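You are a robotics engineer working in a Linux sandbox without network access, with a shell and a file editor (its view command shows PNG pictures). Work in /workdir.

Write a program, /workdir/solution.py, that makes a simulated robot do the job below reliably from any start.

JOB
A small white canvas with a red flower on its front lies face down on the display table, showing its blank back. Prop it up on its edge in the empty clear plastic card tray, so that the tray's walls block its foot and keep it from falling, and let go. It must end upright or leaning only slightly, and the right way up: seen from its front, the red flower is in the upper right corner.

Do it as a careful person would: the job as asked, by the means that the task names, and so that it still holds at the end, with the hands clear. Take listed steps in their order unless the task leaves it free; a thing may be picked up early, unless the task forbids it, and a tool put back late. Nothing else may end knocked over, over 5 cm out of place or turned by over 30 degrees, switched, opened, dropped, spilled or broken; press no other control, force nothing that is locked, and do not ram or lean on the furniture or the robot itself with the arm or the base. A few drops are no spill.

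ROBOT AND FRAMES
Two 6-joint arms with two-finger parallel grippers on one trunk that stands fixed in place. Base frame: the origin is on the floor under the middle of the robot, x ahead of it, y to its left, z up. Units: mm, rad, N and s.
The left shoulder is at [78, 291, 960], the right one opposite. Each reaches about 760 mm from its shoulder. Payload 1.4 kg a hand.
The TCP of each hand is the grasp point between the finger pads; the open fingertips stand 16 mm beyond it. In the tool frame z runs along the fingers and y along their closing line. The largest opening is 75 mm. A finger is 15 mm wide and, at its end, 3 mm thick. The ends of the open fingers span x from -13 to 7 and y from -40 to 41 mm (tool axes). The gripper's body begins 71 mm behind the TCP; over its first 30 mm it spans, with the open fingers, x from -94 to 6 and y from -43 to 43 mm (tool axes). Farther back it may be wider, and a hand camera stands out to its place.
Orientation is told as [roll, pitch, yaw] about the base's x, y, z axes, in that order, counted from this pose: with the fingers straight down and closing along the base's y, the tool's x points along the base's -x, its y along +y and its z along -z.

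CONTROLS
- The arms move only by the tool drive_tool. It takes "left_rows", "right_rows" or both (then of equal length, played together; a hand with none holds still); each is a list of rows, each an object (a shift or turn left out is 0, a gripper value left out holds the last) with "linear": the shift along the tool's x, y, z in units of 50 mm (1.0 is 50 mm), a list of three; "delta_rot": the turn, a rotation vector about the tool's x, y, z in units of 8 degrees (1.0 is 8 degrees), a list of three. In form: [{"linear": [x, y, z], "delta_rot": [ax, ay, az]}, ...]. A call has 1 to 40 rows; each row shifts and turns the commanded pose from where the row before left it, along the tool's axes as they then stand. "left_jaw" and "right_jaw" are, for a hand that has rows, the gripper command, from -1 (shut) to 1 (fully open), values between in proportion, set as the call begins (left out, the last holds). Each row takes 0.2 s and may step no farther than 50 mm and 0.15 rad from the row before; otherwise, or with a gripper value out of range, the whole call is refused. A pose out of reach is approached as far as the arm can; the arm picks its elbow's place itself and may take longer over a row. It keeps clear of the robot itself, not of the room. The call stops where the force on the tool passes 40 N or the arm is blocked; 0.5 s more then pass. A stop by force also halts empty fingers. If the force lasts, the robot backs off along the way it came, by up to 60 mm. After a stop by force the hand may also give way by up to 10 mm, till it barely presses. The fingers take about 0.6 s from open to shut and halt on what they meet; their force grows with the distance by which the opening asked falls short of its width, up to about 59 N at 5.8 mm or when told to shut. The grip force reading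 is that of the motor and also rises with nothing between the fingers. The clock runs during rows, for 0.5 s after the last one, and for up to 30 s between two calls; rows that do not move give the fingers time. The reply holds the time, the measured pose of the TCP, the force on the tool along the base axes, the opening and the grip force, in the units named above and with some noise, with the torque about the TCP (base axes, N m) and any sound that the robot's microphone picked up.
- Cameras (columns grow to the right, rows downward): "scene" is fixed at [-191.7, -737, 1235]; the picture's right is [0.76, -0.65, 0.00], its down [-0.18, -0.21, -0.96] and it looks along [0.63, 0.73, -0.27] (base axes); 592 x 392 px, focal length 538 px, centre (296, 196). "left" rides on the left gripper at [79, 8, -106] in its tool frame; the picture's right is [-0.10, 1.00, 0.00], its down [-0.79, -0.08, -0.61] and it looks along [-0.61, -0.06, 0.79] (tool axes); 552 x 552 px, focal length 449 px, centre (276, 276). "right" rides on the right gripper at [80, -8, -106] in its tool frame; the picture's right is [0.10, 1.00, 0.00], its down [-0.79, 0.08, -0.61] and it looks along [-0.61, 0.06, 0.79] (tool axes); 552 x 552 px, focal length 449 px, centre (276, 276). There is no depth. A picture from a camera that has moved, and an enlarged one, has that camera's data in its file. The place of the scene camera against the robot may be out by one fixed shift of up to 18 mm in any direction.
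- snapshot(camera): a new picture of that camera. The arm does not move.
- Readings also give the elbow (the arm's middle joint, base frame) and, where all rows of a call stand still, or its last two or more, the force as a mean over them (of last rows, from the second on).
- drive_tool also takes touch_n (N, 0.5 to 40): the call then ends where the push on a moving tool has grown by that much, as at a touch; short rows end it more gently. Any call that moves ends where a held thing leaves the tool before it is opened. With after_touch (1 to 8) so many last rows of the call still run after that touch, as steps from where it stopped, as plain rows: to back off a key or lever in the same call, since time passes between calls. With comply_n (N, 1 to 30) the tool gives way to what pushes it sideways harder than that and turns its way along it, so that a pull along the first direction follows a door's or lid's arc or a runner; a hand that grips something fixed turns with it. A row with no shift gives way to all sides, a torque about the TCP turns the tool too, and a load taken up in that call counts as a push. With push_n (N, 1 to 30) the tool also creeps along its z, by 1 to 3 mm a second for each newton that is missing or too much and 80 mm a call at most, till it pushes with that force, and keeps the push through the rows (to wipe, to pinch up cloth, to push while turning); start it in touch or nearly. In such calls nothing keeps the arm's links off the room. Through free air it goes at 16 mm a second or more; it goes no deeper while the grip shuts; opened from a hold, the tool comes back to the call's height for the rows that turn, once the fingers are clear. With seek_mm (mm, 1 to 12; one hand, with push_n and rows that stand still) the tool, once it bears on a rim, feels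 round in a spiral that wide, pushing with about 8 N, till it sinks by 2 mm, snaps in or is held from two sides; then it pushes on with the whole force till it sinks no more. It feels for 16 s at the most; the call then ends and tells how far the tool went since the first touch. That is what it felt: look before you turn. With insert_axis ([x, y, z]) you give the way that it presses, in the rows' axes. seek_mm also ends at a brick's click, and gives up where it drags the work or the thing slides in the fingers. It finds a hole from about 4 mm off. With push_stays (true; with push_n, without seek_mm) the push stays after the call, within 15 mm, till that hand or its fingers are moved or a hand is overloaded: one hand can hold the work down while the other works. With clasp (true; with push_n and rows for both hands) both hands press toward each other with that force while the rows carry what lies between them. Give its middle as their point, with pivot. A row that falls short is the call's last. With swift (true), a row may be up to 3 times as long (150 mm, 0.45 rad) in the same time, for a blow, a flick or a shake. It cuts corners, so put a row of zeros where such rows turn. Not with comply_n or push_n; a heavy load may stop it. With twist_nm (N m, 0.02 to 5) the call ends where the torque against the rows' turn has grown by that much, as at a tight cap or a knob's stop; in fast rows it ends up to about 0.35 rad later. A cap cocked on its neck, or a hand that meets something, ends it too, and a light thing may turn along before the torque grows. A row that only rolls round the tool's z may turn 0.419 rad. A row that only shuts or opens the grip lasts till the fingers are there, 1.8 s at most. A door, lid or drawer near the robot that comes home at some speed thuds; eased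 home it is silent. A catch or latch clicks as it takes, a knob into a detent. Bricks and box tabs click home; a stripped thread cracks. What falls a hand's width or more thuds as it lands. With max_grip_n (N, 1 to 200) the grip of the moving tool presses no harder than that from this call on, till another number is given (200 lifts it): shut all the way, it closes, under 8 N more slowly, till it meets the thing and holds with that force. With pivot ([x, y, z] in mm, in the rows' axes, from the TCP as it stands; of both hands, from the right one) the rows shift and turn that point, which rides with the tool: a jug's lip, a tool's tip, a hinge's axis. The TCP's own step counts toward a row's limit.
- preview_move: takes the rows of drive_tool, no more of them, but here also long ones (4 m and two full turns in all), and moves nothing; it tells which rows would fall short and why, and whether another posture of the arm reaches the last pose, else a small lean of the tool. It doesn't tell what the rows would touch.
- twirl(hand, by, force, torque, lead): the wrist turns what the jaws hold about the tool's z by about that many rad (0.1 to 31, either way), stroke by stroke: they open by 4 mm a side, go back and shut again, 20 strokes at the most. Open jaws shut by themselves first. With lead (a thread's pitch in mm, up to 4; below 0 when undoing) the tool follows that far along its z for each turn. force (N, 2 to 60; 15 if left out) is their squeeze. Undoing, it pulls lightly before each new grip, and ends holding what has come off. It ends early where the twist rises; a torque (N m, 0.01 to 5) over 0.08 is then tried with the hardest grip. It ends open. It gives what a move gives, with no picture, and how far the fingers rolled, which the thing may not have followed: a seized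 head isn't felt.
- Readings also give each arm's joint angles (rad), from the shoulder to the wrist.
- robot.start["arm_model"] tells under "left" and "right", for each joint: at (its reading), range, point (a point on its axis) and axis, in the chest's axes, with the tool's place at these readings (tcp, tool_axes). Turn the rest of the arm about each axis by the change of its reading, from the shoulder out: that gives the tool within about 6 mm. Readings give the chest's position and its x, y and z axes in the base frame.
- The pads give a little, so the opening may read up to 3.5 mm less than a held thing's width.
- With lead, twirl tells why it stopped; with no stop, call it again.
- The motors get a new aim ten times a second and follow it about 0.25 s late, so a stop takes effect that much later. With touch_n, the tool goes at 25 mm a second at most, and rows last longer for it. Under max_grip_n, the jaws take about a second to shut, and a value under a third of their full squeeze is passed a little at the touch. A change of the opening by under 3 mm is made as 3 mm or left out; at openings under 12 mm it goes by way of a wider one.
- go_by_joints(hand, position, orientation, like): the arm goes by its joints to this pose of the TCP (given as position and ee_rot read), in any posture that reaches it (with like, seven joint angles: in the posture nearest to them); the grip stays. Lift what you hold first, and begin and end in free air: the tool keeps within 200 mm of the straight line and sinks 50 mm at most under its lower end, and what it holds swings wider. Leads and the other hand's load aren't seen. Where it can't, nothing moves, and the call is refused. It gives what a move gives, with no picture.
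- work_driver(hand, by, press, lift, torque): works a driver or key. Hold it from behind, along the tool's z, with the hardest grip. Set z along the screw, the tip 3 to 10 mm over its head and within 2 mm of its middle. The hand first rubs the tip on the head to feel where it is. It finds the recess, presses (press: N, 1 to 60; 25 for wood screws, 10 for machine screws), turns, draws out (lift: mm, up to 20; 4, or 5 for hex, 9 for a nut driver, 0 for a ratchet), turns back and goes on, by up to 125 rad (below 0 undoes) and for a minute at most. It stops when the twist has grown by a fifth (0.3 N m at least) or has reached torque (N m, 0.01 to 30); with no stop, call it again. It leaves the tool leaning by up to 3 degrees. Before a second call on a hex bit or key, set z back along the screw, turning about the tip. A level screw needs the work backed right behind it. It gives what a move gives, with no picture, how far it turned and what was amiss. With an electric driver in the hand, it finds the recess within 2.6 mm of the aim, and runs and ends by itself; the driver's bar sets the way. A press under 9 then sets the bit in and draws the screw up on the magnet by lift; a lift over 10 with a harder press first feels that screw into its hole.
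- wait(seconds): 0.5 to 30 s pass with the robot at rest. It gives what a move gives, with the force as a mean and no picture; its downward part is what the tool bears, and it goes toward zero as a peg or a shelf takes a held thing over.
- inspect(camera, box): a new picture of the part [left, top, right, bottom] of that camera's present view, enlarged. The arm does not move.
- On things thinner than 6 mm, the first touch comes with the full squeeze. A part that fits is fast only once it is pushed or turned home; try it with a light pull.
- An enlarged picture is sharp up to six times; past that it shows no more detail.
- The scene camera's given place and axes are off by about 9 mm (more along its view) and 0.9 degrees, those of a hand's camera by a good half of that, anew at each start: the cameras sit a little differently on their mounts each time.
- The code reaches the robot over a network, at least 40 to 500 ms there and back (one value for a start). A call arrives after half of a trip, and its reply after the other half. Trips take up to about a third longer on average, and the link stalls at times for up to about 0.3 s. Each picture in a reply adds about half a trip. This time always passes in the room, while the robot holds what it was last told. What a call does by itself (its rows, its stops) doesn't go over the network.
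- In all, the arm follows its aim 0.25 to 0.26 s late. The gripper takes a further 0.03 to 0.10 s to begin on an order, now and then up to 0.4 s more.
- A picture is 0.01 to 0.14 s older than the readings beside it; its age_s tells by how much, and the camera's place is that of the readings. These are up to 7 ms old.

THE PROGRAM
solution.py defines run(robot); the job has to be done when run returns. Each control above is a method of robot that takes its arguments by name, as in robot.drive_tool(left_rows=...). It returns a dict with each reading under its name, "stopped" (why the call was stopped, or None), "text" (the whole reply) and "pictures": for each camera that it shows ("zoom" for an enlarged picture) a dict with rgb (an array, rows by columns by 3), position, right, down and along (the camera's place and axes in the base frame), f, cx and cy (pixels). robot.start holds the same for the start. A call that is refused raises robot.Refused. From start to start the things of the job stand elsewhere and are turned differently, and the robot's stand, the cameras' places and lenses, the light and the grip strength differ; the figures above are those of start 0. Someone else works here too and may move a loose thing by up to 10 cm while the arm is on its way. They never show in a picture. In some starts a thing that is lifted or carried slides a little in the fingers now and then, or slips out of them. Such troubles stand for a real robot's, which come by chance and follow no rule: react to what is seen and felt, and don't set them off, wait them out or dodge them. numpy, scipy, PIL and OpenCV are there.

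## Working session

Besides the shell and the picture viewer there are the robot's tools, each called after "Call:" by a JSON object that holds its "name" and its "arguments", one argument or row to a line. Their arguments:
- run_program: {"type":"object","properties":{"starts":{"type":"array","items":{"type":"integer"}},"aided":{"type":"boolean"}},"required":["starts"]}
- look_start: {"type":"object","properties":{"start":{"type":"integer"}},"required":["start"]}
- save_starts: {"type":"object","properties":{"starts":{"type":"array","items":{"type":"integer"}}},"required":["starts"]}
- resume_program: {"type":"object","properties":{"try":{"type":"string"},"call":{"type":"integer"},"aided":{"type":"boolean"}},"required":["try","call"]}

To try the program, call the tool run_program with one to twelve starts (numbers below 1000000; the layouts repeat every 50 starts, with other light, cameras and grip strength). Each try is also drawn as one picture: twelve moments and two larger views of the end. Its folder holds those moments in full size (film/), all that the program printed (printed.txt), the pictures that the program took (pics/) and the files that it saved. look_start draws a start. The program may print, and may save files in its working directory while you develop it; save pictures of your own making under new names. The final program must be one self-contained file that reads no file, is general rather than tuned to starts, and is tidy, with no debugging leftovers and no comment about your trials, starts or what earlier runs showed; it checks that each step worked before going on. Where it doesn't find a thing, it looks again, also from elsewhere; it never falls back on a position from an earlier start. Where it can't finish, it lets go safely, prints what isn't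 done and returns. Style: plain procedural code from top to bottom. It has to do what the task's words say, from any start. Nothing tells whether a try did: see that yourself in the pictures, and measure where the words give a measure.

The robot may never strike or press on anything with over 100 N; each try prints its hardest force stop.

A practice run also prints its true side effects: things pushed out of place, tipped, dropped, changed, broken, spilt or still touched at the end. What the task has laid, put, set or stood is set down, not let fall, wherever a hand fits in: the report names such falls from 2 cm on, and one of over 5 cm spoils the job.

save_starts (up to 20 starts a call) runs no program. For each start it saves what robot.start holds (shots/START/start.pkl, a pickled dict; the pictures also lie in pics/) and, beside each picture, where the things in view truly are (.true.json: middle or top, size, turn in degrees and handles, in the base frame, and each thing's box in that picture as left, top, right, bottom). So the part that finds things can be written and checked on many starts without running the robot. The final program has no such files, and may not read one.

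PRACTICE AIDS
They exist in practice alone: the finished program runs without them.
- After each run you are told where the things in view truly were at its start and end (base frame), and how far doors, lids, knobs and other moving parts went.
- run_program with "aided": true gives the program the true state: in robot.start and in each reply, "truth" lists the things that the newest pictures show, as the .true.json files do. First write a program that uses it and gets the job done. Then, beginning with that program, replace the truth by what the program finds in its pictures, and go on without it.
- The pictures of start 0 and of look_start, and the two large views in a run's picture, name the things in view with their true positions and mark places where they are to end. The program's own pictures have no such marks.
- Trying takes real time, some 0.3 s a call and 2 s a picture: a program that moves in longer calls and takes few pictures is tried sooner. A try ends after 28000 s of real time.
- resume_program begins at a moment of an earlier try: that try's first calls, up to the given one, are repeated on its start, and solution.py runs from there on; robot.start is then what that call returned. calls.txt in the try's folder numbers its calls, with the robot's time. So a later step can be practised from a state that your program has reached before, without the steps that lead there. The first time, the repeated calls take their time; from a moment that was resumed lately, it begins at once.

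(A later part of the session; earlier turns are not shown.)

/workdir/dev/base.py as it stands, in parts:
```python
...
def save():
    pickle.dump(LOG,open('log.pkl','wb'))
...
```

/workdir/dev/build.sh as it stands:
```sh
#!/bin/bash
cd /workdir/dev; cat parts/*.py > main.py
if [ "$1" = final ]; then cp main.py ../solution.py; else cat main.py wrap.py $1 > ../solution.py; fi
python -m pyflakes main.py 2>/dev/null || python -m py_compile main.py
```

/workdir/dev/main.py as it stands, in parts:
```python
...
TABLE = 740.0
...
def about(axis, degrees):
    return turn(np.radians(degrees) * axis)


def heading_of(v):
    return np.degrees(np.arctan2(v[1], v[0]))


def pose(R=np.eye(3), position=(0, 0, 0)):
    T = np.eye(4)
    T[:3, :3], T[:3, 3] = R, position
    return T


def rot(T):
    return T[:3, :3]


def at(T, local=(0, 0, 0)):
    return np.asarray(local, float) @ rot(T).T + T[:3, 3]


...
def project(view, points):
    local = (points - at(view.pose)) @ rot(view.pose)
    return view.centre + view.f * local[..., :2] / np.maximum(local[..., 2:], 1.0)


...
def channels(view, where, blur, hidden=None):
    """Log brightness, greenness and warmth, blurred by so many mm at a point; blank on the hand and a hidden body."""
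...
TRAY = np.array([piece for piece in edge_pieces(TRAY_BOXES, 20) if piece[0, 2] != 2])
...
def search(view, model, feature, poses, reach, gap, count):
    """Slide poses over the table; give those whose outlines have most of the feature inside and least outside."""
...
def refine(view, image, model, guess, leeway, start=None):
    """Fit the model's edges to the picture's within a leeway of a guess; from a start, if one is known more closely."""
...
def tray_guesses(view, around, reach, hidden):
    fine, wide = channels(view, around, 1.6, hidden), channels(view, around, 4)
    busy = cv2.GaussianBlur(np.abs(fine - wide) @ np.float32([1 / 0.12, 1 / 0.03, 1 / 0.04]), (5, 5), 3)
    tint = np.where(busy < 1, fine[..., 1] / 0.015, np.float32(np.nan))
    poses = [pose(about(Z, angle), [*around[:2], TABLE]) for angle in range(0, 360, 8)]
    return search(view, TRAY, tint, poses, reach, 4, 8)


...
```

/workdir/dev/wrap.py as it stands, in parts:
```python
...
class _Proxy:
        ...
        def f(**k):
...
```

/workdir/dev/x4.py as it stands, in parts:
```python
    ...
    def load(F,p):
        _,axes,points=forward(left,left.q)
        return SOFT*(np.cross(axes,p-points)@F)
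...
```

```bash
cd /workdir/dev; sed -n 1,300p parts/d_job.py
```

```text
# Finding things

def match(arm, view, seen, known):
    """Correct the arm's pose, and its view's, so that a thing seen comes to lie where it is known to be."""
    correct(arm, known @ inverse(seen) @ hand(arm))
    view.pose = hand(arm) @ arm.camera


def level(arm, view, canvas):
    """Take a resting canvas as the measure of what is level and where the table is."""
    rest = at_rest(canvas)
    drift = at(rest @ inverse(canvas) @ hand(arm)) - at(hand(arm))
    rest = moved(rest, -drift * [1, 1, 0])
    match(arm, view, canvas, rest)
    return rest


def find_again(view, canvas, reach):
    """A resting canvas, looked for around where it was."""
    fits = find_canvas(view, at(canvas), reach, lies(canvas)), fit_canvas(view, canvas, [18, 18, 10, 3, 3, 5])
    seen, score = max(fits, key=lambda fit: fit[1])
    if score < 1.3:
        raise Setback('the canvas was not where it had been seen')
    return alike(seen, canvas)


def flat(tray, z=TABLE):
    return pose(about(Z, heading_of(rot(tray)[:, 0])), [*at(tray)[:2], z])


def find_tray(arm, view, around, reach, canvas, known, within):
    """The tray's pose, if it shows clearly, or at least shows near where it is known to be."""
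    leeway, hidden = [30, 30, 2, 0.8, 0.8, 30], at(canvas, CANVAS_HULL)
    guesses = tray_guesses(view, around, reach, hidden) + ([] if known is None else [flat(known)])
    rough, _ = best_fit(view, TRAY, guesses, leeway, hidden)
    tray, score = best_fit(look_closely(arm, at(rough) + 35 * Z, 125), TRAY, [flat(rough)] + guesses, leeway, hidden)
    if score < 0.9 or hides(view, hidden, at(tray) + 45 * Z):
        if known is None:
            return None
        guesses = [guess for guess in [flat(tray)] + guesses if close(guess, known, within, 12)]
        tray, score = best_fit(look_closely(arm, at(known) + 35 * Z, 125), TRAY, guesses, leeway, hidden)
        if score < 0.5 or not close(tray, known, within, 12):
            return None
    return flat(tray, at(tray)[2])


def park(arm):
    arm.tilt, arm.offset = np.eye(3), np.zeros(3)
    go(arm, pose(pointing(0, 70), [380, 350 if arm.name == 'left' else -350, 1000]), pace=40)


def look_over(arm, scene, target):
    """Whether the arm's camera shows the canvas, the table's edge and the tray; if so, they go into the scene."""
    view = look(arm)
    canvas, score = find_canvas(view, target, 220, True)
    if score < 1.6:
        canvas, score = find_canvas(view, target, 220, False)
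        if score < 1.4:
            return False
    canvas = level(arm, view, canvas)
    if scene.edge is None:
        edge = find_table_edge(view, canvas, pose(position=[at(canvas)[0] - 90, 0, TABLE]), 110, 15)
    else:
        edge = find_table_edge(view, canvas, scene.edge, 50, 8)
    tray = find_tray(arm, view, target - 30 * Y, 190, canvas, scene.tray, 45)
    if edge is None or tray is None:
        return False
    shown = by_flower(view, canvas)
    away = -Z if lies(canvas) else at(canvas) - at(view.pose)
    front = rot(canvas)[:, 1] * np.sign(rot(canvas)[:, 1] @ away)
    top = rot(canvas)[:, 2] * np.sign(rot(canvas)[:, 2] @ (scene.top if lies(canvas) else Z))
    scene.canvas = pose(np.array([np.cross(front, top), front, top]).T, at(canvas)) if shown is None else at_rest(shown)
    scene.edge, scene.tray = edge, tray
    return True


def survey(left, right, scene):
    """Look over the table from one place after another."""
    park(left)
    for arm, heading, x, y in ((right, 30, 630, -35), (right, 20, 700, -70), (left, -30, 680, -30),
                               (right, 5, 640, -180), (left, -10, 640, 100)):
        target = np.array([x, y, TABLE])
        options = [viewpoint(arm, target, distance, heading, down, 15) for distance in (450, 490) for down in (50, 45, 40)]
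        go(arm, easiest(arm, options, lambda goal: [goal], 3), pace=40)
        found = look_over(arm, scene, target)
        park(arm)
        if found:
            return
    raise Setback('the canvas and the tray were not found')


def inset(thing, edge):
    """How far a pose lies in from the table's edge."""
    return at(inverse(edge) @ thing)[0]


def near_side(scene):
    """The sign of the canvas's own x on the side that is toward the robot."""
    along = rot(scene.canvas)[:, 0] @ rot(scene.edge)[:, 0]
    if (abs(along) if lies(scene.canvas) else scene.canvas[2, 2]) < 0.7:
        raise Setback('the canvas is turned so that it cannot be set upright')
    return -np.sign(along)


# Drawing the canvas over the table's edge

def look_from_near(arm, scene):
    for _ in range(3):
        target = at(scene.canvas)
        options = [viewpoint(arm, target, distance, heading, down, 12)
                   for heading in (-10, -20, -30) for down in (30, 22) for distance in (270, 320)]
        go(arm, easiest(arm, options, lambda goal: [goal]))
        view = look(arm)
        scene.canvas = level(arm, view, find_again(view, scene.canvas, 120))
        if np.linalg.norm(at(scene.canvas) - target) < 35:
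            break
    edge = find_table_edge(view, scene.canvas, scene.edge, 45, 7)
    if edge is None:
        raise Setback("the table's edge was not seen")
    scene.edge = edge


def hooked_pose(arm, scene, beyond):
    """The shut fingers hooked over the canvas's far edge, steep enough for the camera to clear the table, or None."""
    canvas, inward, leftward = scene.canvas, rot(scene.edge)[:, 0], rot(scene.edge)[:, 1]
    dips = np.interp(inset(canvas, scene.edge), (45, 62), (25, 31)) + np.array([10, 5, 0])

    def hooked(option):
        aside, dip, swing = option
        local, way = aside * leftward @ rot(canvas), inward @ rot(canvas)
        across = np.min((HALF - local * np.sign(way)) / (np.abs(way) + 1e-9))
        far = at(canvas) + aside * leftward + (across + beyond) * inward + HALF[1] * Z
        R = pointing(heading_of(inward) + swing, dip)
        depth = min(13, 20 * np.tan(np.radians(dip)))
        return pose(R, far + depth / np.sin(np.radians(dip)) * R[:, 2] - R @ (FINGERTIP + 7 * X))

    def poses(option):
        return [moved(hooked(option), 5 * inward + rise * Z) for rise in (0, 35)]

    try:
        return hooked(easiest(arm, itertools.product((12, 24), dips, (0, -10, -20)), poses, 3))
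    except Setback:
        return None


def pull(arm, hooked, distance, inward):
    """Draw the canvas toward the robot by its far edge. Tell whether the fingers got down behind it."""
    behind = moved(hooked, 5 * inward)
    open_to(arm, 0, max_grip_n=10)
    go(arm, moved(behind, 60 * Z - 50 * inward))
    settle(arm, moved(behind, 35 * Z))
    go(arm, behind, pace=10, free=False)
    got_down = at(hand(arm))[2] < at(behind)[2] + 7
    drawn = moved(hooked, -distance * inward)
    go(arm, drawn, pace=6, free=False)
    go(arm, moved(drawn, 6 * inward + 12 * Z), moved(drawn, 60 * Z), pace=12)
    open_to(arm, 75)
    return got_down


def drag(arm, scene, dips):
    """Stroke the canvas toward the robot with a finger pressed on it. On its side, the hand reaches farther."""
    inward, depth = rot(scene.edge)[:, 0], inset(scene.canvas, scene.edge)
    farthest = np.clip(104 - depth, -10, 35)

    def touching(dip, nearer, swing):
        R = pointing(heading_of(inward) + swing, dip) @ about(Z, -95)
        return pose(R, at(scene.canvas) + rot(scene.edge) @ [farthest - nearer, 6, HALF[1] - 5] - R @ FINGERTIP)

    options = [(dip, nearer, swing) for nearer in (0, 15, 30) for dip in dips for swing in (-15, -22)]
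    dip, nearer, swing = easiest(arm, options, lambda option: [moved(touching(*option), 35 * Z)], 3)
    start = touching(dip, nearer, swing)
    end = moved(start, -min(farthest - nearer + 50, depth - OVER_EDGE) * inward)
    open_to(arm, 0, max_grip_n=10)
    go(arm, moved(start, 65 * Z - 40 * inward), moved(start, 35 * Z))
    go(arm, start, pace=8, free=False)
    go(arm, start, pace=8, free=False, push=-5 * Z - 1.5 * inward)
    go(arm, end, pace=5, free=False, push=-5 * Z - 4 * inward)
    go(arm, moved(end, 35 * Z), moved(end, 65 * Z - 30 * inward), pace=12, free=False)
    open_to(arm, 75)


def draw_over_edge(arm, scene):
    """Draw the canvas in strokes till it juts out. Each stroke that falls short corrects the next."""
    look_from_near(arm, scene)
    slack, beyond, dips = 5.0, 0.0, [26, 51, 31, 23]
    for stroke in range(30):
        before, inward = inset(scene.canvas, scene.edge), rot(scene.edge)[:, 0]
        wanted = min(before - OVER_EDGE, 40)
        if wanted < (5 if stroke < 5 else 9):
            return
        hooked = hooked_pose(arm, scene, beyond) if before < 62 else None
        if hooked is None:
            drag(arm, scene, dips)
            look_from_near(arm, scene)
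            if before - inset(scene.canvas, scene.edge) < 10:
                dips = dips[1:] + dips[:1]
            continue
        got_down = pull(arm, hooked, wanted + slack + beyond, inward)
        scene.canvas = moved(scene.canvas, -wanted * inward)
        look_from_near(arm, scene)
        short = wanted - before + inset(scene.canvas, scene.edge)
        if short < wanted + 3 and got_down:
            slack = np.clip(slack + min(0.7 * short, 9), 0, 22)
        elif 4 < short < wanted + 3:
            beyond = min(beyond + 8, 24)
    raise Setback("the canvas did not come over the table's edge")


# Watching from the side

def start_watching(arm, scene):
    """Post the camera to the left, where it sees the work between the open fingers, and take the scene as it shows it."""
    target = (at(standing_spot(scene)) + at(scene.tray)) / 2 + 50 * Z
    headings = sorted((-68, -62, -56, -50), key=lambda heading: abs(about(Z, heading)[:, 0] @ rot(scene.tray)[:, 0]))
    options = [viewpoint(arm, target, distance, heading, down, 9)
               for heading in headings for down in (24, 20) for distance in (530, 490)]
    go(arm, moved(hand(arm), max(0, 930 - at(hand(arm))[2]) * Z), easiest(arm, options, lambda goal: [goal]))
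    view = look(arm)
    canvas = find_again(view, scene.canvas, 120)
    zoom = look_closely(arm, at(canvas), 110)
    canvas = level(arm, zoom, best_fit(zoom, CANVAS, [canvas], [20, 20, 20, 4, 4, 4])[0])
    if not close(canvas, scene.canvas, 45, 10):
        raise Setback('the canvas was not where it had been seen')
    view.pose = zoom.pose
    scene.canvas, scene.edge = canvas, canvas @ inverse(scene.canvas) @ scene.edge
    tray = find_tray(arm, view, at(scene.tray), 130, canvas, scene.tray, 45)
    if tray is not None:
        scene.tray = tray


def see_resting(watcher, canvas, leeway):
    """The canvas where it is believed to rest, and the picture of it."""
    view = look_closely(watcher, at(canvas), 120)
    seen, score = fit_canvas(view, canvas, leeway)
    if score < 1.3:
        raise Setback('the canvas was not where it had been seen')
    return seen, view


def held(arm):
    return hand(arm) @ arm.grip


def carry(arm, *goals, **manner):
    go(arm, *[goal @ inverse(arm.grip) for goal in goals], **manner)
    if arm.width < 15:
        raise Setback('the canvas slipped out of the fingers')


def slid(arm, angle, drop):
    """Where the held canvas would be after swinging down about the pads and sinking between them."""
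    swings = [hand(arm) @ pose(about(Y, way * angle)) @ arm.grip for way in (-1, 1)]
    return moved(min(swings, key=lambda canvas: at(canvas)[2]), -drop * Z)


def see_held(arm, watcher, surely=True):
    """See the held canvas. It can slide only along the pads; the rest of the difference corrects the arm's pose."""
    view = look_closely(watcher, at(held(arm)), 130)
    hidden, leeway = at(hand(arm), HAND_HULL), [5, 4, 9, 2, 5, 2.5]
    fits = [fit_canvas(view, held(arm), leeway, hidden)]
    if fits[0][1] < 1.6 or not surely:
        fits.append(fit_canvas(view, held(arm), [12, 10, 14, 4, 9, 5], hidden))
    if max(score for _, score in fits) < 1.5:
        fits += [fit_canvas(view, slid(arm, angle, drop), leeway, hidden) for angle in (0, 12, 24, 36) for drop in (15, 35)]
    canvas, score = max(fits, key=lambda fit: fit[1])
    if score < 1.3:
        raise Setback('the canvas was not seen in the hand')
    seen = inverse(hand(arm)) @ canvas
    arm.grip = pose(turn(Y * turn_of(rot(seen) @ rot(arm.grip).T)) @ rot(arm.grip), at(seen) * [1, 0, 1])
    correct(arm, canvas @ inverse(arm.grip))
    return view


def check_hold(arm, watcher):
    see_held(arm, watcher)
    sunk = at(inverse(arm.grip))[2] - at(inverse(arm.first_grip))[2]
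    if sunk > 16 or apart(arm.grip, arm.first_grip)[1] > 13:
        raise Slide('the canvas slid in the fingers')


def hold_at(arm, watcher, goal, within):
    for _ in range(4):
        settle(arm, goal @ inverse(arm.grip), pace=15, within=max(2.5, within / 2))
        see_held(arm, watcher)
        if close(held(arm), goal, within, 2.5):
            break


# Standing the canvas up

def corner_grip(side, dip, depth, drop):
    """The canvas's pose in a hand that holds it by its faces, near an upper corner."""
    return inverse(pose(pointing(90 + 90 * side, dip), [side * (HALF[0] - depth), 0, HALF[2] - drop]))


def backed(tool, distance):
    return tool @ pose(position=-distance * Z)
```

```bash
cd /workdir/dev; sed -n 300,600p parts/d_job.py; cat k6.py; cat wrap.py
```

```text
    return tool @ pose(position=-distance * Z)


def shut_on_canvas(arm, grip):
    open_to(arm, 0, max_grip_n=35)
    drive(arm, [{}] * 2)
    if not 18 < arm.width < 29:
        raise Setback('the fingers did not get the canvas')
    arm.grip = arm.first_grip = grip


def standing_spot(scene):
    """Where the canvas is to stand on the table: where it is, but well in from the edge."""
    if not lies(scene.canvas):
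        return scene.canvas
    heading = heading_of(rot(scene.canvas)[:, 0])
    shift = (50 - inset(scene.canvas, scene.edge)) * rot(scene.edge)[:, 0] + 6 * rot(scene.canvas)[:, 2]
    return at_rest(pose(about(Z, heading), at(scene.canvas) + shift))


def take_bearings(arm, watcher, scene, outlook):
    """Look at the canvas with both cameras, so that the arm's pose comes to agree with the watcher's."""
    go(arm, moved(outlook, 70 * Z), outlook, pace=30)
    view = look(arm)
    seen = find_again(view, scene.canvas, 60)
    watched, _ = see_resting(watcher, scene.canvas, [8, 8, 4, 4, 3, 5])
    if not close(seen, scene.canvas, 50, 12) or not close(watched, scene.canvas, 8, 4):
        raise Setback('the canvas was not where it had been seen')
    match(arm, view, seen, scene.canvas)


def pick_up(arm, watcher, scene):
    """Take the lying canvas by its faces where it juts out."""
    canvas, edge, inward = scene.canvas, scene.edge, rot(scene.edge)[:, 0]

    def grasp(dip):
        tool = canvas @ inverse(corner_grip(scene.side, dip, 15, 35))
        return moved(tool, (-4 - inset(tool @ pose(position=16 * Z), edge)) * inward)

    def poses(dip):
        standing = scene.spot @ inverse(canvas) @ grasp(dip)
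        return [grasp(dip), backed(grasp(dip), 50), standing, moved(standing, 30 * Z)]

    tool = grasp(easiest(arm, sorted(range(-30, 36, 5), key=lambda dip: abs(dip - 12)), poses))
    take_bearings(arm, watcher, scene, moved(tool @ pose(position=[50, 0, -80]), 75 * Z))
    go(arm, moved(backed(tool, 60), 30 * Z), backed(tool, 55), pace=20)
    open_to(arm, 60)
    settle(arm, backed(tool, 20), pace=12, within=3.5)
    open_to(arm, 37)
    go(arm, tool, pace=8, free=False)
    shut_on_canvas(arm, inverse(tool) @ canvas)


def set_down(arm, watcher, goal):
    """Lower the held canvas till it rests at a pose."""
    for press in (4, 9):
        carry(arm, moved(goal, -press * Z), pace=8, free=False)
        see_held(arm, watcher)
        gap = height(held(arm)) - height(goal)
        if gap < 2.5:
            return
    if gap > 8:
        raise Setback('the canvas did not come down')


def carry_to_spot(arm, scene):
    canvas = held(arm)
    clearance = 20 if close(moved(canvas, -height(canvas) * Z), scene.spot, 50, 180) else OVER_WALL
    carry(arm, *[at_height(between(canvas, scene.spot, share), clearance) for share in np.linspace(0, 1, 5)], pace=15)


def stand_on_spot(arm, watcher, scene):
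    hold_at(arm, watcher, at_height(scene.spot, 12), 6)
    set_down(arm, watcher, scene.spot)
    scene.canvas = at_rest(held(arm))


def stand_up(arm, watcher, scene):
    """Roll the lying canvas onto its lower edge. If the flower then shows it upside down, lay it back."""
    lying, spot = held(arm), scene.spot
    path = [at_height(pose(rot(between(lying, spot, share)), at(between(lying, spot, share ** 0.5))), clearance)
            for share, clearance in ((0.01, 14), (0.12, 24), (0.3, 32), (0.5, 32), (0.75, 32), (1, 32))]
    carry(arm, *path, pace=15)
    arm.tilt = np.eye(3)
    shown = by_flower(see_held(arm, watcher, surely=False), held(arm))
    if shown is not None and shown[2, 2] < 0.7:
        scene.top = -rot(lying)[:, 2]
        carry(arm, *path[::-1], pace=15)
        carry(arm, lying, pace=8, free=False)
        release(arm)
        raise Setback('the canvas came up the wrong way round')
    stand_on_spot(arm, watcher, scene)


def reach_round(arm, watcher, scene, grip):
    """Bring the open fingers round a canvas that stands free."""
    tool = scene.canvas @ inverse(grip)
    outlooks = [viewpoint(arm, at(scene.canvas), distance, heading, down, 12)
                for heading in (30, 20) for down in (20, 12) for distance in (280, 320)]
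    take_bearings(arm, watcher, scene, easiest(arm, outlooks, lambda goal: [goal]))
    go(arm, moved(backed(tool, 110), 30 * Z))
    settle(arm, backed(tool, 70), pace=15)
    go(arm, tool, pace=10, free=False)


def shift_grip(arm, scene, grip):
    """With the fingers loosely round the standing canvas, slide the hand to another grip."""
    holding, tool = hand(arm), scene.canvas @ inverse(grip)
    arm.grip = None
    open_to(arm, 52)
    settle(arm, *[between(holding, tool, share) for share in (0.25, 0.5, 0.75, 1)], pace=12, within=4)


# Setting the canvas into the tray

def seat(tray, end, lean, yaw):
    """The canvas in the tray, one way round or the other, leaning toward the tall wall and turned by some degrees."""
    R = rot(tray) @ about(Z, 180 * end + yaw) @ about(X, lean if end else -lean)
    foot = min(abs(yaw) / 2 - 5, -43.5 * np.sin(np.radians(lean)))
    return at_height(pose(R, at(tray) + HALF[2] * R[:, 2] + foot * rot(tray)[:, 1]), TRAY_FLOOR)


def tipped(goal, side, angle, shift, clearance):
    """A seated pose raised, tipped about its near lower corner and shifted away from the near wall."""
    corner = pose(position=HALF * [side, 0, -1])
    risen = pose(position=0.7 * (clearance - height(goal)) * Z - side * shift * X)
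    return at_height(goal @ risen @ corner @ pose(about(Y, side * angle)) @ inverse(corner), clearance)


def crossing(scene, goal, clearance=OVER_WALL):
    """Where the canvas comes over the tray's tall wall: near the table's edge, away from what stands behind."""
    back = scene.side * rot(goal)[:, 0]
    shift = np.clip(inset(goal, scene.edge) - 55, 0, 100) * max(0, -back @ rot(scene.edge)[:, 0])
    return tipped(goal, scene.side, TIP_ANGLE, -shift, clearance)


def placing_grips(scene):
    """Grips for the way into the tray, the best first: steeper where the hand has to pass over the tray's neighbours."""
    if abs(rot(scene.tray)[:, 0] @ rot(scene.edge)[:, 0]) < 0.65:
        return [corner_grip(scene.side, dip, depth, 20) for dip in (50, 45, 40, 35) for depth in (48, 35)]
    return [corner_grip(scene.side, dip, depth, 32) for depth in (48, 35) for dip in (25, 20, 30, 15, 35)]


def plan_placing(arm, scene, grips, starts=(), wanted=3):
    """Choose a seat in the tray, and one of the grips, with which the arm gets the canvas there."""
    options = itertools.product((0, 1), (0, -4, 4, -8, 8, 11, 14), (0, -3, 3, -6, 6, -9, 9), range(len(grips)))
    options = sorted(options, key=lambda option: option[1] ** 2 / 6 + abs(option[2]) + 1.5 * option[3])

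    def poses(option):
        goal = seat(scene.tray, *option[:3])
        stages = [goal, tipped(goal, scene.side, TIP_ANGLE, 9, 72), crossing(scene, goal), *starts]
        return [stage @ inverse(grips[option[3]]) for stage in stages]

    option = easiest(arm, options, poses, wanted)
    return seat(scene.tray, *option[:3]), grips[option[3]]


def in_tray(canvas, tray):
    """Whether both lower corners of the canvas are down between the tray's walls."""
    corners = at(inverse(tray) @ canvas, HALF * [[-1, 0, -1], [1, 0, -1]])
    return bool((np.abs(corners) < [75, 27, 52]).all())


def bring_over_tray(arm, watcher, scene):
    """Carry the canvas over the tray's tall wall, look at the tray once more, and give the seat in it."""
    for _ in range(3):
        lifted = at_height(held(arm), OVER_WALL)
        goal, _ = plan_placing(arm, scene, [arm.grip])
        carry(arm, *[between(lifted, crossing(scene, goal), share) for share in np.linspace(0, 1, 5)], pace=20)
        check_hold(arm, watcher)
        tray = find_tray(watcher, look(watcher), at(scene.tray), 130, held(arm), scene.tray, 20)
        if tray is None:
            break
        before, scene.tray = scene.tray, tray
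        if close(tray, before, 20, 6):
            return plan_placing(arm, scene, [arm.grip])[0]
    raise Setback('the tray was not where it had been seen')


def set_into_tray(arm, watcher, scene):
    """Dip the near corner in, draw it against the near wall so that the far corner clears, and lower the canvas."""
    for angle, clearance in (0, 25), (0, 55), (TIP_ANGLE, OVER_WALL):
        carry(arm, tipped(scene.canvas, scene.side, angle, 0, clearance), pace=15)
        check_hold(arm, watcher)
    for _ in range(5):
        goal = bring_over_tray(arm, watcher, scene)
        hold_at(arm, watcher, crossing(scene, goal), 8)
        carry(arm, crossing(scene, goal, 76), pace=12)
        hold_at(arm, watcher, tipped(goal, scene.side, TIP_ANGLE, 9, 72), 4)
        dipping, drawing, righting = [(TIP_ANGLE, 9, 45)], [(TIP_ANGLE, 6, 44), (TIP_ANGLE, -8, 44)], [(0, -10, 42), (0, -8, 34)]
        for stages in dipping, drawing, righting:
            carry(arm, *[tipped(goal, scene.side, *stage) for stage in stages], pace=6, free=False)
            see_held(arm, watcher)
        if in_tray(held(arm), scene.tray):
            goal = tipped(goal, scene.side, 0, -2, TRAY_FLOOR)
            carry(arm, at_height(goal, 14), pace=8, free=False)
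            see_held(arm, watcher)
            set_down(arm, watcher, goal)
            scene.canvas = at_height(held(arm), TRAY_FLOOR)
            release(arm)
            return
    raise Setback('the canvas did not go into the tray')


def place(arm, watcher, scene, grip):
    """Set the standing canvas into the tray. If it slides in the fingers, stand it back and take a fresh grip."""
    for _ in range(5):
        shut_on_canvas(arm, inverse(hand(arm)) @ scene.canvas)
        try:
            return set_into_tray(arm, watcher, scene)
        except Slide as slide:
            print(f'Setback: {slide}.')
        carry_to_spot(arm, scene)
        stand_on_spot(arm, watcher, scene)
        shift_grip(arm, scene, grip)
    raise Setback('the canvas kept sliding in the fingers')


def release(arm):
    """Open the fingers a little and draw them off along their pads."""
    holding = hand(arm)
    up = Z - holding[2, 1] * rot(holding)[:, 1]
    clear = moved(backed(holding, 60), 40 * up)
    arm.grip = None
    open_to(arm, 42)
    go(arm, moved(backed(holding, 12), 12 * up), clear, pace=10, free=False)
    go(arm, moved(clear, 35 * Z - 70 * X))


def is_done(scene):
    return scene.canvas[2, 2] > 0.94 and in_tray(scene.canvas, scene.tray) and height(scene.canvas) < 12


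def check_result(watcher, scene):
    scene.canvas, view = see_resting(watcher, scene.canvas, [8, 10, 4, 8, 3, 5])
    shown = by_flower(view, scene.canvas)
    scene.canvas = scene.canvas if shown is None else shown
    tray = find_tray(watcher, look(watcher), at(scene.tray), 130, scene.canvas, scene.tray, 20)
    scene.tray = scene.tray if tray is None else tray
    if not is_done(scene):
        raise Setback('the canvas was not seen upright in the tray')


# The job

def do_job(left, right, scene):
    survey(left, right, scene)
    if is_done(scene):
        return
    scene.side = near_side(scene)
    if lies(scene.canvas):
        draw_over_edge(left, scene)
    start_watching(left, scene)
    scene.spot = standing_spot(scene)
    starts = scene.spot, tipped(scene.spot, scene.side, TIP_ANGLE, 0, OVER_WALL)
    _, grip = plan_placing(right, scene, placing_grips(scene), starts, 7)
    if lies(scene.canvas):
        pick_up(right, left, scene)
        stand_up(right, left, scene)
        shift_grip(right, scene, grip)
    else:
        reach_round(right, left, scene, grip)
    place(right, left, scene, grip)
    park(right)
    check_result(left, scene)


def let_go(arm, scene):
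    """Stand a held canvas back on the table, free the hand and take it away."""
    try:
        if arm.grip is not None and arm.width > 18:
            carry_to_spot(arm, scene)
            carry(arm, moved(scene.spot, -8 * Z), pace=8, free=False)
        if arm.grip is not None or at(hand(arm))[2] < 930:
            release(arm)
    except Setback as setback:
        print(f'Setback while letting go: {setback}.')
    arm.grip = None
    open_to(arm, 75)
    park(arm)


def run(robot):
    left, right = make_arm(robot, 'left'), make_arm(robot, 'right')
    scene = SimpleNamespace(top=Y, edge=None, tray=None)
    for _ in range(5):
        try:
            do_job(left, right, scene)
            print('Done: the canvas stands upright in the tray.')
            return
        except Setback as setback:
            print(f'Setback: {setback}.')
        let_go(right, scene)
        let_go(left, scene)
    print('Not done: the canvas does not stand upright in the tray.')
# build set of whole views with true tray poses
import sys,pickle,glob,json,os
from main import *
from PIL import Image
st=pickle.load(open('/workdir/shots/1/start.pkl','rb'))
cases=[]; seen=set()
for d in sorted(glob.glob('/workdir/runs/0[2-4]*_start*'),reverse=True):
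    s=int(d.split('start')[1])
    if not os.path.exists(d+'/log.pkl'): continue
    try: L=pickle.load(open(d+'/log.pkl','rb'))
    except Exception: continue
    t=open(d+'/trace.txt').read().split('\n')
    cam={e[1]:e[2]['camera'] for e in L if e[0]=='pic'}
    arms={}
    for name in ('left','right'):
        p=json.load(open(f'{d}/pics/000_{name}.json')); p['rgb']=np.array(Image.open(f'{d}/pics/000_{name}.png').convert('RGB'))
        S=dict(st); S['pictures']=dict(st['pictures']); q=dict(st['pictures'][name]); q.update(rgb=p['rgb'],f=p['f'],cx=p['cx'],cy=p['cy']); S['pictures'][name]=q
        arms[name]=make_arm(SimpleNamespace(start=S),name)
    lastC=None; k=0
    for e in L:
        if e[0]!='fit' or len(e)<10: continue
        if e[2]=='C' and e[4][1]>1.5: lastC=e
        if e[2]=='T' and e[3].f<600 and 'T' in e[6] and 'C' in e[6] and lastC is not None and e[8] is not None:
            T=e[6]['T']; C=e[6]['C']; v=e[3]; arm=arms[cam[e[1]]]
            est=e[8].mean(0); dyaw=(heading_of(rot(lastC[4][0])[:,0])-C['yaw']+45)%90-45
            tp=np.array((T.get('centre') or T['top'])[:2]+[740.]); rel=about(Z,dyaw)@(tp-C['centre'])
            true=pose(about(Z,T['yaw']+dyaw),[*(est+rel)[:2],740])
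            if np.linalg.norm(rel[:2])<60 and est[2]<830: continue
            kind='survey' if at(v.pose)[1]<200 or np.degrees(np.arcsin(-v.pose[2,2]))>45 else 'watch'
            if np.degrees(np.arcsin(-v.pose[2,2]))>45: kind='survey'
            key=(s,kind,tuple((at(v.pose)/40).round()),est[2]>830)
            if key in seen: continue
            seen.add(key)
            H=v.pose@inverse(arm.camera); v.blind=[outline(v,at(H,h)) for h in OPEN_HAND_HULLS]
            cases.append(dict(name=d.split('/')[-1],n=e[1],view=v,hidden=e[8],true=true,kind=kind,old=e[4]))
pickle.dump(cases,open('/tmp/whole.pkl','wb'))
from collections import Counter
print(len(cases),Counter(c['kind'] for c in cases),len({c['name'].split('start')[1] for c in cases}))


# ---------------------------------------------------------------- development logging
import pickle as _pk, traceback as _tb, time as _time
np.set_printoptions(precision=1, suppress=True, linewidth=220)
_LOG = []; _TR = {}; _F = open('trace.txt', 'w'); _N = [0, 0.0]; _DEPTH = [0]
def _say(*a):
    print(f'{_N[0]:3d} {_N[1]:5.1f}', ' ' * _DEPTH[0], *a, file=_F, flush=True)
def _p(T):
    if T is None: return 'None'
    R = T[:3, :3]; k = np.abs(R[2]).argmax()
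    return f'[{T[0,3]:.1f} {T[1,3]:.1f} {T[2,3]:.1f} hx{heading_of(R[:,0]):.1f} up{"xyz"[k]}{"+-"[int(R[2,k]<0)]} t{np.degrees(np.arccos(min(1,abs(R[2,k])))):.1f}]'
def _truth():
    o = ''
    for k, t in _TR.items():
        o += f" {k}={[int(v) for v in t.get('centre') or t.get('top')]} y{t.get('yaw')} t{t.get('tilt')}"
    return o
class _Proxy:
    def __init__(s, r): s.r = r; s.start = r.start; s.Refused = r.Refused; s._t(r.start)
    def _t(s, r):
        T = r.get('truth') or []
        if isinstance(T, dict): T = T['things']
        for t in T:
            if t['name'] == 'red flower canvas': _TR['C'] = t
            if t['name'] in ('right card tray', 'right acrylic card tray'): _TR['T'] = t
    def __getattr__(s, n):
        def f(**k):
            r = getattr(s.r, n)(**k); _N[0] += 1; _N[1] = r.get('time', _N[1]); s._t(r)
            if n in ('snapshot', 'inspect'): _LOG.append(('pic', _N[0], k, r['pictures'], dict(_TR)))
            if n == 'drive_tool':
                h = 'left' if 'left_rows' in k else 'right'
                extra = [l for l in r['text'].split('\n') if ':' not in l or l.split(':')[0] not in r]
                _LOG.append(('drive', _N[0], h, {a: b for a, b in r.items() if a not in ('pictures', 'truth')}))
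                if r['stopped'] or any('sound' in a or 'hear' in a for a in r): _say('!!', r['stopped'], {a: r[a] for a in r if 'sound' in a or 'hear' in a})
                if extra: _say('??', extra)
            return r
        return f
def _wrap(name, show):
    g = globals(); f = g.get(name)
    if f is None: return
    def w(*a, **k):
        if show is None: _say('>', name); _DEPTH[0] += 1
        try: r = f(*a, **k)
        except Setback as e:
            if name == 'do_job': _say('SETBACK', e, [x.name for x in _tb.extract_tb(e.__traceback__) if x.name != 'w'], _truth())
            raise
        finally:
            if show is None: _DEPTH[0] -= 1
        if show: show(r, *a, **k)
        return r
    g[name] = w
def _go(r, arm, *goals, **k):
    H = hand(arm); _LOG.append(('go', _N[0], arm.name, solve(arm, goals[-1])[0], arm.q.copy(), arm.aim.copy(), arm.sag.copy(), arm.grip is not None, k.get('free', True))); _say('go', arm.name[0], at(goals[-1]), 'err', at(H) - at(goals[-1]), f'{apart(H, goals[-1])[1]:.1f}deg spare {solve(arm, goals[-1])[1]:.0f} w{arm.width}', _truth().split(' T=')[0])
def _fit(r, view, model, guesses, leeway, hidden=None):
    _LOG.append(('fit', _N[0], 'C' if model is CANVAS else 'T', SimpleNamespace(**vars(view)), r, guesses, dict(_TR), [], hidden, leeway))
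    _say('FIT', 'C' if model is CANVAS else 'T', _p(r[0]), f'score {r[1]:.2f} moved {apart(r[0], guesses[0])[0]:.1f}/{apart(r[0], guesses[0])[1]:.1f} |', _truth())
_wrap('fit_canvas', lambda r, view, guess, leeway, hidden=None: _fit(r, view, CANVAS, [guess], leeway, hidden))
_wrap('go', _go); _wrap('best_fit', _fit)
_wrap('open_to', lambda r, arm, w, **k: _say('jaw', arm.name[0], w, '->', arm.width, _truth().split(' T=')[0]))
_wrap('level', lambda r, arm, *a: _say('level', _p(r), 'tilt', np.degrees(turn_of(arm.tilt)), 'offset', arm.offset))
_wrap('find_table_edge', lambda r, v, c, *a: (_say('EDGE', _p(r), r is not None and f'inset {inset(c, r):.1f}'), _LOG.append(('edge', _N[0], SimpleNamespace(**vars(v)), (r, 0), c, dict(_TR)))))
_wrap('see_held', lambda r, arm, w, **k: _say('held h', f'{height(held(arm)):.1f}', 'tcp in canvas', at(inverse(arm.grip)), f'dip {np.degrees(np.arcsin(-inverse(arm.grip)[2,2])):.1f}', 'corr', np.degrees(turn_of(arm.tilt)), arm.offset))
_wrap('by_flower', lambda r, *a: _say('flower', _p(r)))
_wrap('easiest', lambda r, *a: isinstance(r, np.ndarray) or _say('chose', r))
for _n in 'do_job survey look_from_near pull drag draw_over_edge start_watching pick_up stand_up set_down plan_placing shift_grip reach_round take_bearings check_result set_into_tray stand_on_spot carry_to_spot find_tray bring_over_tray release let_go take_standing verify'.split(): _wrap(_n, None)
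_run = run
def run(robot):
    t0 = _time.process_time()
    try: _run(_Proxy(robot))
    except Exception as e:
        _say('EXC', repr(e), [f.name for f in _tb.extract_tb(e.__traceback__) if f.name != 'w'], '' if isinstance(e, Setback) else _tb.format_exc()); print('FAILED', repr(e))
    _say('end cpu', _time.process_time() - t0, _truth())
    _pk.dump(_LOG, open('log.pkl', 'wb'))
```

```bash
cd /workdir/dev; ./build.sh; cat > k7.py <<'E'
import sys,pickle,time
from main import *
import main
np.set_printoptions(precision=1,suppress=True,linewidth=200)
cases=pickle.load(open('/tmp/whole.pkl','rb'))
part=int(sys.argv[1]); 
def near(g,t,mm,deg,half=True):
    d=np.linalg.norm((at(g)-at(t))[:2]); a=(heading_of(rot(g)[:,0])-heading_of(rot(t)[:,0])+180)%360-180
    if half: a=(a+90)%180-90
    return d<mm and abs(a)<deg
out=[]
for i,c in enumerate(cases):
    if i%2!=part: continue
    v=c['view']; t=c['true']
    around,reach=(np.array([630,-65,740.]),190) if c['kind']=='survey' else (at(t)+[12,-9,0],130)
    t0=time.process_time()
    G=tray_guesses(v,around,reach,c['hidden'])
    t1=time.process_time()
    image=channels(v,at(G[0]),0.3,c['hidden'])
    F=[refine(v,image,TRAY,g,[30,30,2,0.8,0.8,30]) for g in G]
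    good=[k for k,g in enumerate(G) if near(g,t,28,18)]
    gs=[f[1] for f in F if near(f[0],t,20,8)]; bs=[f[1] for f in F if not near(f[0],t,20,8)]
    print(i,c['name'],c['n'],c['kind'],'rank',good[:3],'good %.2f bad %.2f'%(max(gs,default=-9),max(bs,default=-9)),'t %.1f'%(t1-t0), '' if max(gs,default=-9)>max(bs,default=-9) else '<<<',flush=True)
E
(python k7.py 0 > /tmp/k7_0.txt & python k7.py 1 > /tmp/k7_1.txt; wait); cat /tmp/k7_?.txt | sort -n | grep '<<<'; cat /tmp/k7_?.txt | wc -l; cat /tmp/k7_?.txt | grep -c 'rank \[0'
```

```text
0 045_start183 3 survey rank [] good -9.00 bad 0.21 t 1.3 <<<
13 039_start133 39 watch rank [] good -9.00 bad 0.20 t 0.5 <<<
16 039_start133 113 watch rank [] good -9.00 bad 0.12 t 0.5 <<<
19 039_start125 42 watch rank [] good -9.00 bad 0.28 t 0.5 <<<
28 038_start108 3 survey rank [] good -9.00 bad 0.66 t 1.2 <<<
29 038_start108 7 survey rank [] good -9.00 bad 0.64 t 1.2 <<<
31 038_start108 15 survey rank [] good -9.00 bad 0.28 t 1.2 <<<
32 038_start108 19 survey rank [] good -9.00 bad 0.61 t 1.2 <<<
36 038_start107 28 watch rank [] good -9.00 bad 0.43 t 0.5 <<<
37 038_start107 58 watch rank [] good -9.00 bad 0.48 t 0.5 <<<
42 038_start104 30 watch rank [] good -9.00 bad 0.42 t 0.4 <<<
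60 037_start5 19 watch rank [] good -9.00 bad 0.08 t 0.5 <<<
61 037_start5 50 watch rank [] good -9.00 bad 0.63 t 0.4 <<<
84 030_start73 28 watch rank [] good -9.00 bad 0.22 t 0.5 <<<
105 030_start62 32 watch rank [] good -9.00 bad 0.39 t 0.5 <<<
107 027_start5 62 survey rank [] good -9.00 bad 0.56 t 1.2 <<<
114 027_start33 40 watch rank [] good -9.00 bad 0.28 t 0.5 <<<
115 027_start33 67 watch rank [] good -9.00 bad 0.38 t 0.5 <<<
126 026_start7 19 watch rank [] good -9.00 bad 0.41 t 0.5 <<<
133 026_start4 54 watch rank [] good -9.00 bad 0.62 t 0.5 <<<
136 026_start35 63 watch rank [] good -9.00 bad 0.33 t 0.4 <<<
152
96
```

```bash
cd /workdir/dev; cat > k8.py <<'E'
import sys,pickle
from main import *
from PIL import Image
cases=pickle.load(open('/tmp/whole.pkl','rb'))
tiles=[]
for i in map(int,sys.argv[1:]):
    c=cases[i]; v=c['view']; t=c['true']
    around=at(t)
    fine, wide = channels(v, around, 1.6, c['hidden']), channels(v, around, 4)
    p=project(v,at(t)+30*Z).astype(int); h=100
    p=np.clip(p,h,552-h)
    sl=np.s_[p[1]-h:p[1]+h,p[0]-h:p[0]+h]
    a=v.rgb[sl]
    g=fine[...,1][sl]; g=np.nan_to_num(np.clip((g-np.nanmedian(g))/0.05*128+128,0,255)).astype(np.uint8)
    l=fine[...,0][sl]-channels(v,around,8)[...,0][sl]; l=np.nan_to_num(np.clip(l/0.06*128+128,0,255)).astype(np.uint8)
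    tiles.append(np.vstack([cv2.resize(x,None,fx=1.6,fy=1.6) for x in (a,np.dstack([g]*3),np.dstack([l]*3))]))
Image.fromarray(np.hstack(tiles)).save('/tmp/a.png')
E
python k8.py 0 28 31 107 36
```

```text
(no output)
```

View /tmp/a.png

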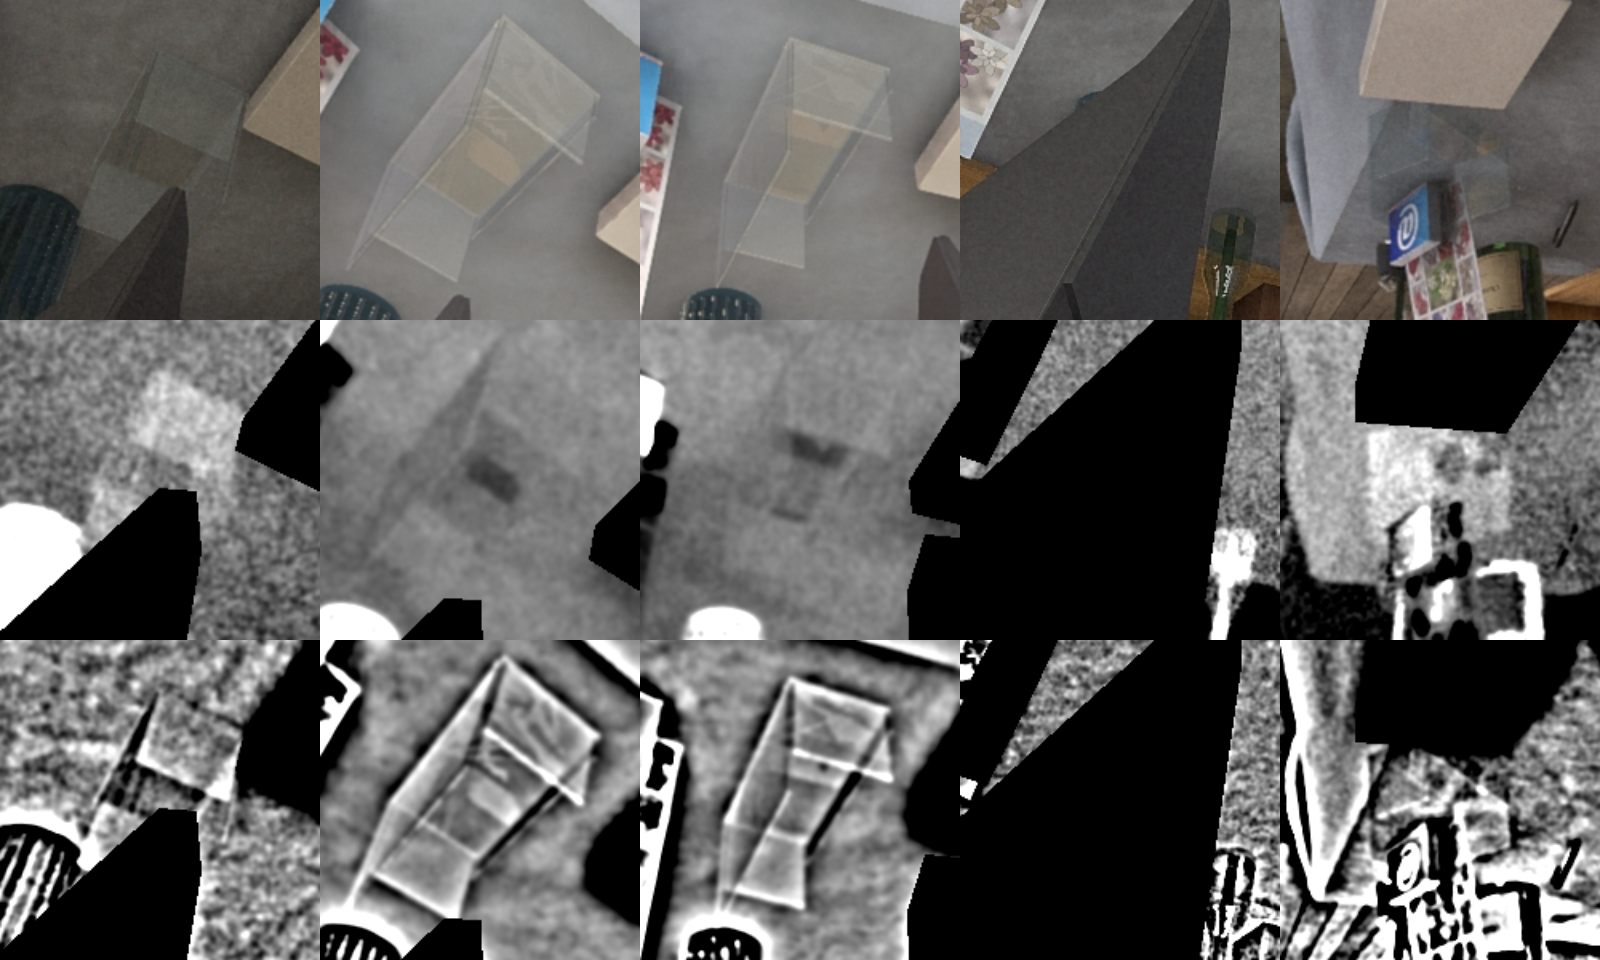

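```bash
cd /workdir/dev; cat > k9.py <<'E'
import sys,pickle,time
from main import *
import main
np.set_printoptions(precision=1,suppress=True,linewidth=200)
cases=pickle.load(open('/tmp/whole.pkl','rb'))
part=int(sys.argv[1]); 
def near(g,t,mm,deg,half=True):
    d=np.linalg.norm((at(g)-at(t))[:2]); a=(heading_of(rot(g)[:,0])-heading_of(rot(t)[:,0])+180)%360-180
    if half: a=(a+90)%180-90
    return d<mm and abs(a)<deg
out={}
for i,c in enumerate(cases):
    if i%2!=part: continue
    view=c['view']; t=c['true']; hidden=c['hidden']
    around,reach=(np.array([630,-65,740.]),190) if c['kind']=='survey' else (at(t)+[12,-9,0],130)
    fine, wide = channels(view, around, 1.6, hidden), channels(view, around, 4)
    busy = cv2.GaussianBlur(np.abs(fine - wide) @ np.float32([1 / 0.12, 1 / 0.03, 1 / 0.04]), (5, 5), 3)
    poses = [pose(about(Z, angle), [*around[:2], TABLE]) for angle in range(0, 360, 8)]
    image=channels(view,around,0.3,hidden)
    res={}
    for name,f,lim in (('tint',fine[...,1]/0.015,1),('tint2',fine[...,1]/0.015,2),('lum',fine[...,0]/0.05,2),('mix',fine[...,0]/0.1+fine[...,1]/0.02,1.5)):
        G=search(view,TRAY,np.where(busy<lim,f,np.float32(np.nan)),poses,reach,4,8)
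        F=[refine(view,image,TRAY,g,[30,30,2,0.8,0.8,30]) for g in G]
        res[name]=[(near(f[0],t,20,8),f[1],near(g,t,28,18)) for f,g in zip(F,G)]
    out[i]=(c['name'],c['kind'],res)
pickle.dump(out,open(f'/tmp/k9_{part}.pkl','wb'))
E
(python k9.py 0 & python k9.py 1; wait); cat > k10.py <<'E'
import pickle
R={**pickle.load(open('/tmp/k9_0.pkl','rb')),**pickle.load(open('/tmp/k9_1.pkl','rb'))}
def ev(sel):
    miss={'survey':[],'watch':[]}
    for i,(n,k,res) in sorted(R.items()):
        F=[f for name,c in sel for f in res[name][:c]]
        if not max(F,key=lambda f:f[1])[0]: miss[k].append(i)
    print(sel,miss)
for s in ([('tint',8)],[('tint2',8)],[('lum',8)],[('mix',8)],[('tint',6),('lum',4)],[('tint2',6),('lum',4)],[('tint',8),('lum',8)],[('tint',5),('mix',5)],[('tint',8),('lum',8),('mix',8),('tint2',8)]): ev(s)
E
python k10.py
```

```text
[('tint', 8)] {'survey': [0, 28, 29, 31, 32, 107], 'watch': [13, 16, 19, 36, 37, 42, 60, 61, 84, 105, 114, 115, 126, 133, 136]}
[('tint2', 8)] {'survey': [0, 28, 29, 30, 31, 32, 107], 'watch': [13, 14, 16, 19, 36, 37, 42, 48, 61, 65, 84, 90, 99, 114, 115, 126, 133]}
[('lum', 8)] {'survey': [0, 1, 2, 3, 4, 5, 6, 7, 8, 9, 10, 11, 12, 15, 18, 21, 22, 25, 35, 38, 41, 44, 47, 50, 53, 56, 59, 64, 67, 70, 71, 72, 73, 74, 75, 76, 77, 80, 83, 86, 89, 92, 97, 98, 101, 104, 107, 108, 111, 116, 119, 122, 125, 128, 131, 134, 137, 138, 141, 146, 147, 148, 149], 'watch': [13, 14, 16, 17, 19, 20, 23, 24, 26, 27, 33, 34, 36, 37, 39, 40, 42, 45, 46, 48, 49, 51, 52, 54, 55, 57, 58, 60, 61, 62, 63, 65, 66, 68, 69, 78, 79, 81, 82, 84, 85, 87, 88, 90, 91, 93, 94, 95, 96, 99, 100, 102, 103, 105, 106, 109, 110, 112, 113, 114, 115, 117, 118, 120, 121, 123, 124, 126, 127, 129, 130, 132, 133, 135, 136, 139, 140, 142, 143, 144, 145, 150, 151]}
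[('mix', 8)] {'survey': [0, 1, 2, 4, 7, 12, 15, 21, 44, 47, 50, 64, 70, 71, 72, 74, 76, 86, 92, 97, 98, 107, 111, 134, 137, 141, 149], 'watch': [13, 14, 16, 17, 20, 23, 24, 33, 34, 36, 37, 40, 45, 46, 48, 49, 51, 52, 54, 57, 58, 60, 61, 62, 63, 65, 66, 68, 69, 78, 81, 82, 84, 85, 88, 90, 95, 96, 99, 100, 102, 103, 105, 109, 110, 112, 113, 114, 115, 117, 118, 120, 121, 123, 126, 127, 132, 133, 136, 139, 140, 142, 143, 144, 145, 150]}
[('tint', 6), ('lum', 4)] {'survey': [0, 32, 107], 'watch': [13, 14, 16, 19, 36, 37, 42, 58, 60, 61, 65, 84, 90, 99, 100, 105, 109, 114, 115, 126, 133, 136]}
[('tint2', 6), ('lum', 4)] {'survey': [0, 7, 30, 32, 107], 'watch': [13, 14, 16, 19, 36, 37, 42, 48, 58, 61, 62, 65, 84, 90, 99, 109, 114, 115, 126, 133, 136]}
[('tint', 8), ('lum', 8)] {'survey': [0, 107], 'watch': [13, 14, 16, 19, 36, 37, 42, 58, 60, 61, 62, 84, 105, 114, 115, 126, 133, 136]}
[('tint', 5), ('mix', 5)] {'survey': [0, 7, 107, 111], 'watch': [13, 14, 16, 19, 36, 37, 58, 60, 61, 62, 65, 84, 90, 99, 100, 105, 109, 110, 114, 115, 123, 126, 133, 136]}
[('tint', 8), ('lum', 8), ('mix', 8), ('tint2', 8)] {'survey': [0, 107], 'watch': [13, 14, 16, 36, 37, 58, 61, 62, 84, 114, 115, 126, 133]}
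```

```bash
cd /workdir/dev; cat >> k10.py <<'E'
print()
for i,(n,k,res) in sorted(R.items()):
    o={}
    for name in ('tint','lum'):
        o[name]=(max([f[1] for f in res[name] if f[0]],default=-1),max([f[1] for f in res[name] if not f[0]],default=-1))
    if max(o['tint'][1],o['lum'][1])>0.65 or 28<=i<=32: print(i,n,k,{a:'%.2f/%.2f'%b for a,b in o.items()},[j for j,f in enumerate(res['lum']) if f[0]])
E
python k10.py | tail -n +10
```

```text
4 045_start162 survey {'tint': '0.99/0.68', 'lum': '-1.00/0.18'} []
5 045_start158 survey {'tint': '1.15/0.74', 'lum': '-1.00/0.10'} []
28 038_start108 survey {'tint': '-1.00/0.66', 'lum': '1.12/0.37'} [0, 1, 2]
29 038_start108 survey {'tint': '-1.00/0.64', 'lum': '1.21/0.26'} [0, 2]
30 038_start108 survey {'tint': '1.36/0.45', 'lum': '1.05/0.33'} [4, 7]
31 038_start108 survey {'tint': '-1.00/0.28', 'lum': '1.20/0.43'} [0, 1]
32 038_start108 survey {'tint': '-1.00/0.61', 'lum': '1.06/0.09'} [5]
44 038_start103 survey {'tint': '1.45/0.90', 'lum': '-1.00/0.13'} []
77 030_start77 survey {'tint': '1.42/0.82', 'lum': '-1.00/0.38'} []
83 030_start73 survey {'tint': '1.20/0.68', 'lum': '-1.00/0.13'} []
86 030_start72 survey {'tint': '1.22/0.80', 'lum': '-1.00/0.08'} []
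104 030_start62 survey {'tint': '0.95/0.67', 'lum': '-1.00/0.65'} []
128 026_start6 survey {'tint': '0.96/0.67', 'lum': '-1.00/0.13'} []
```

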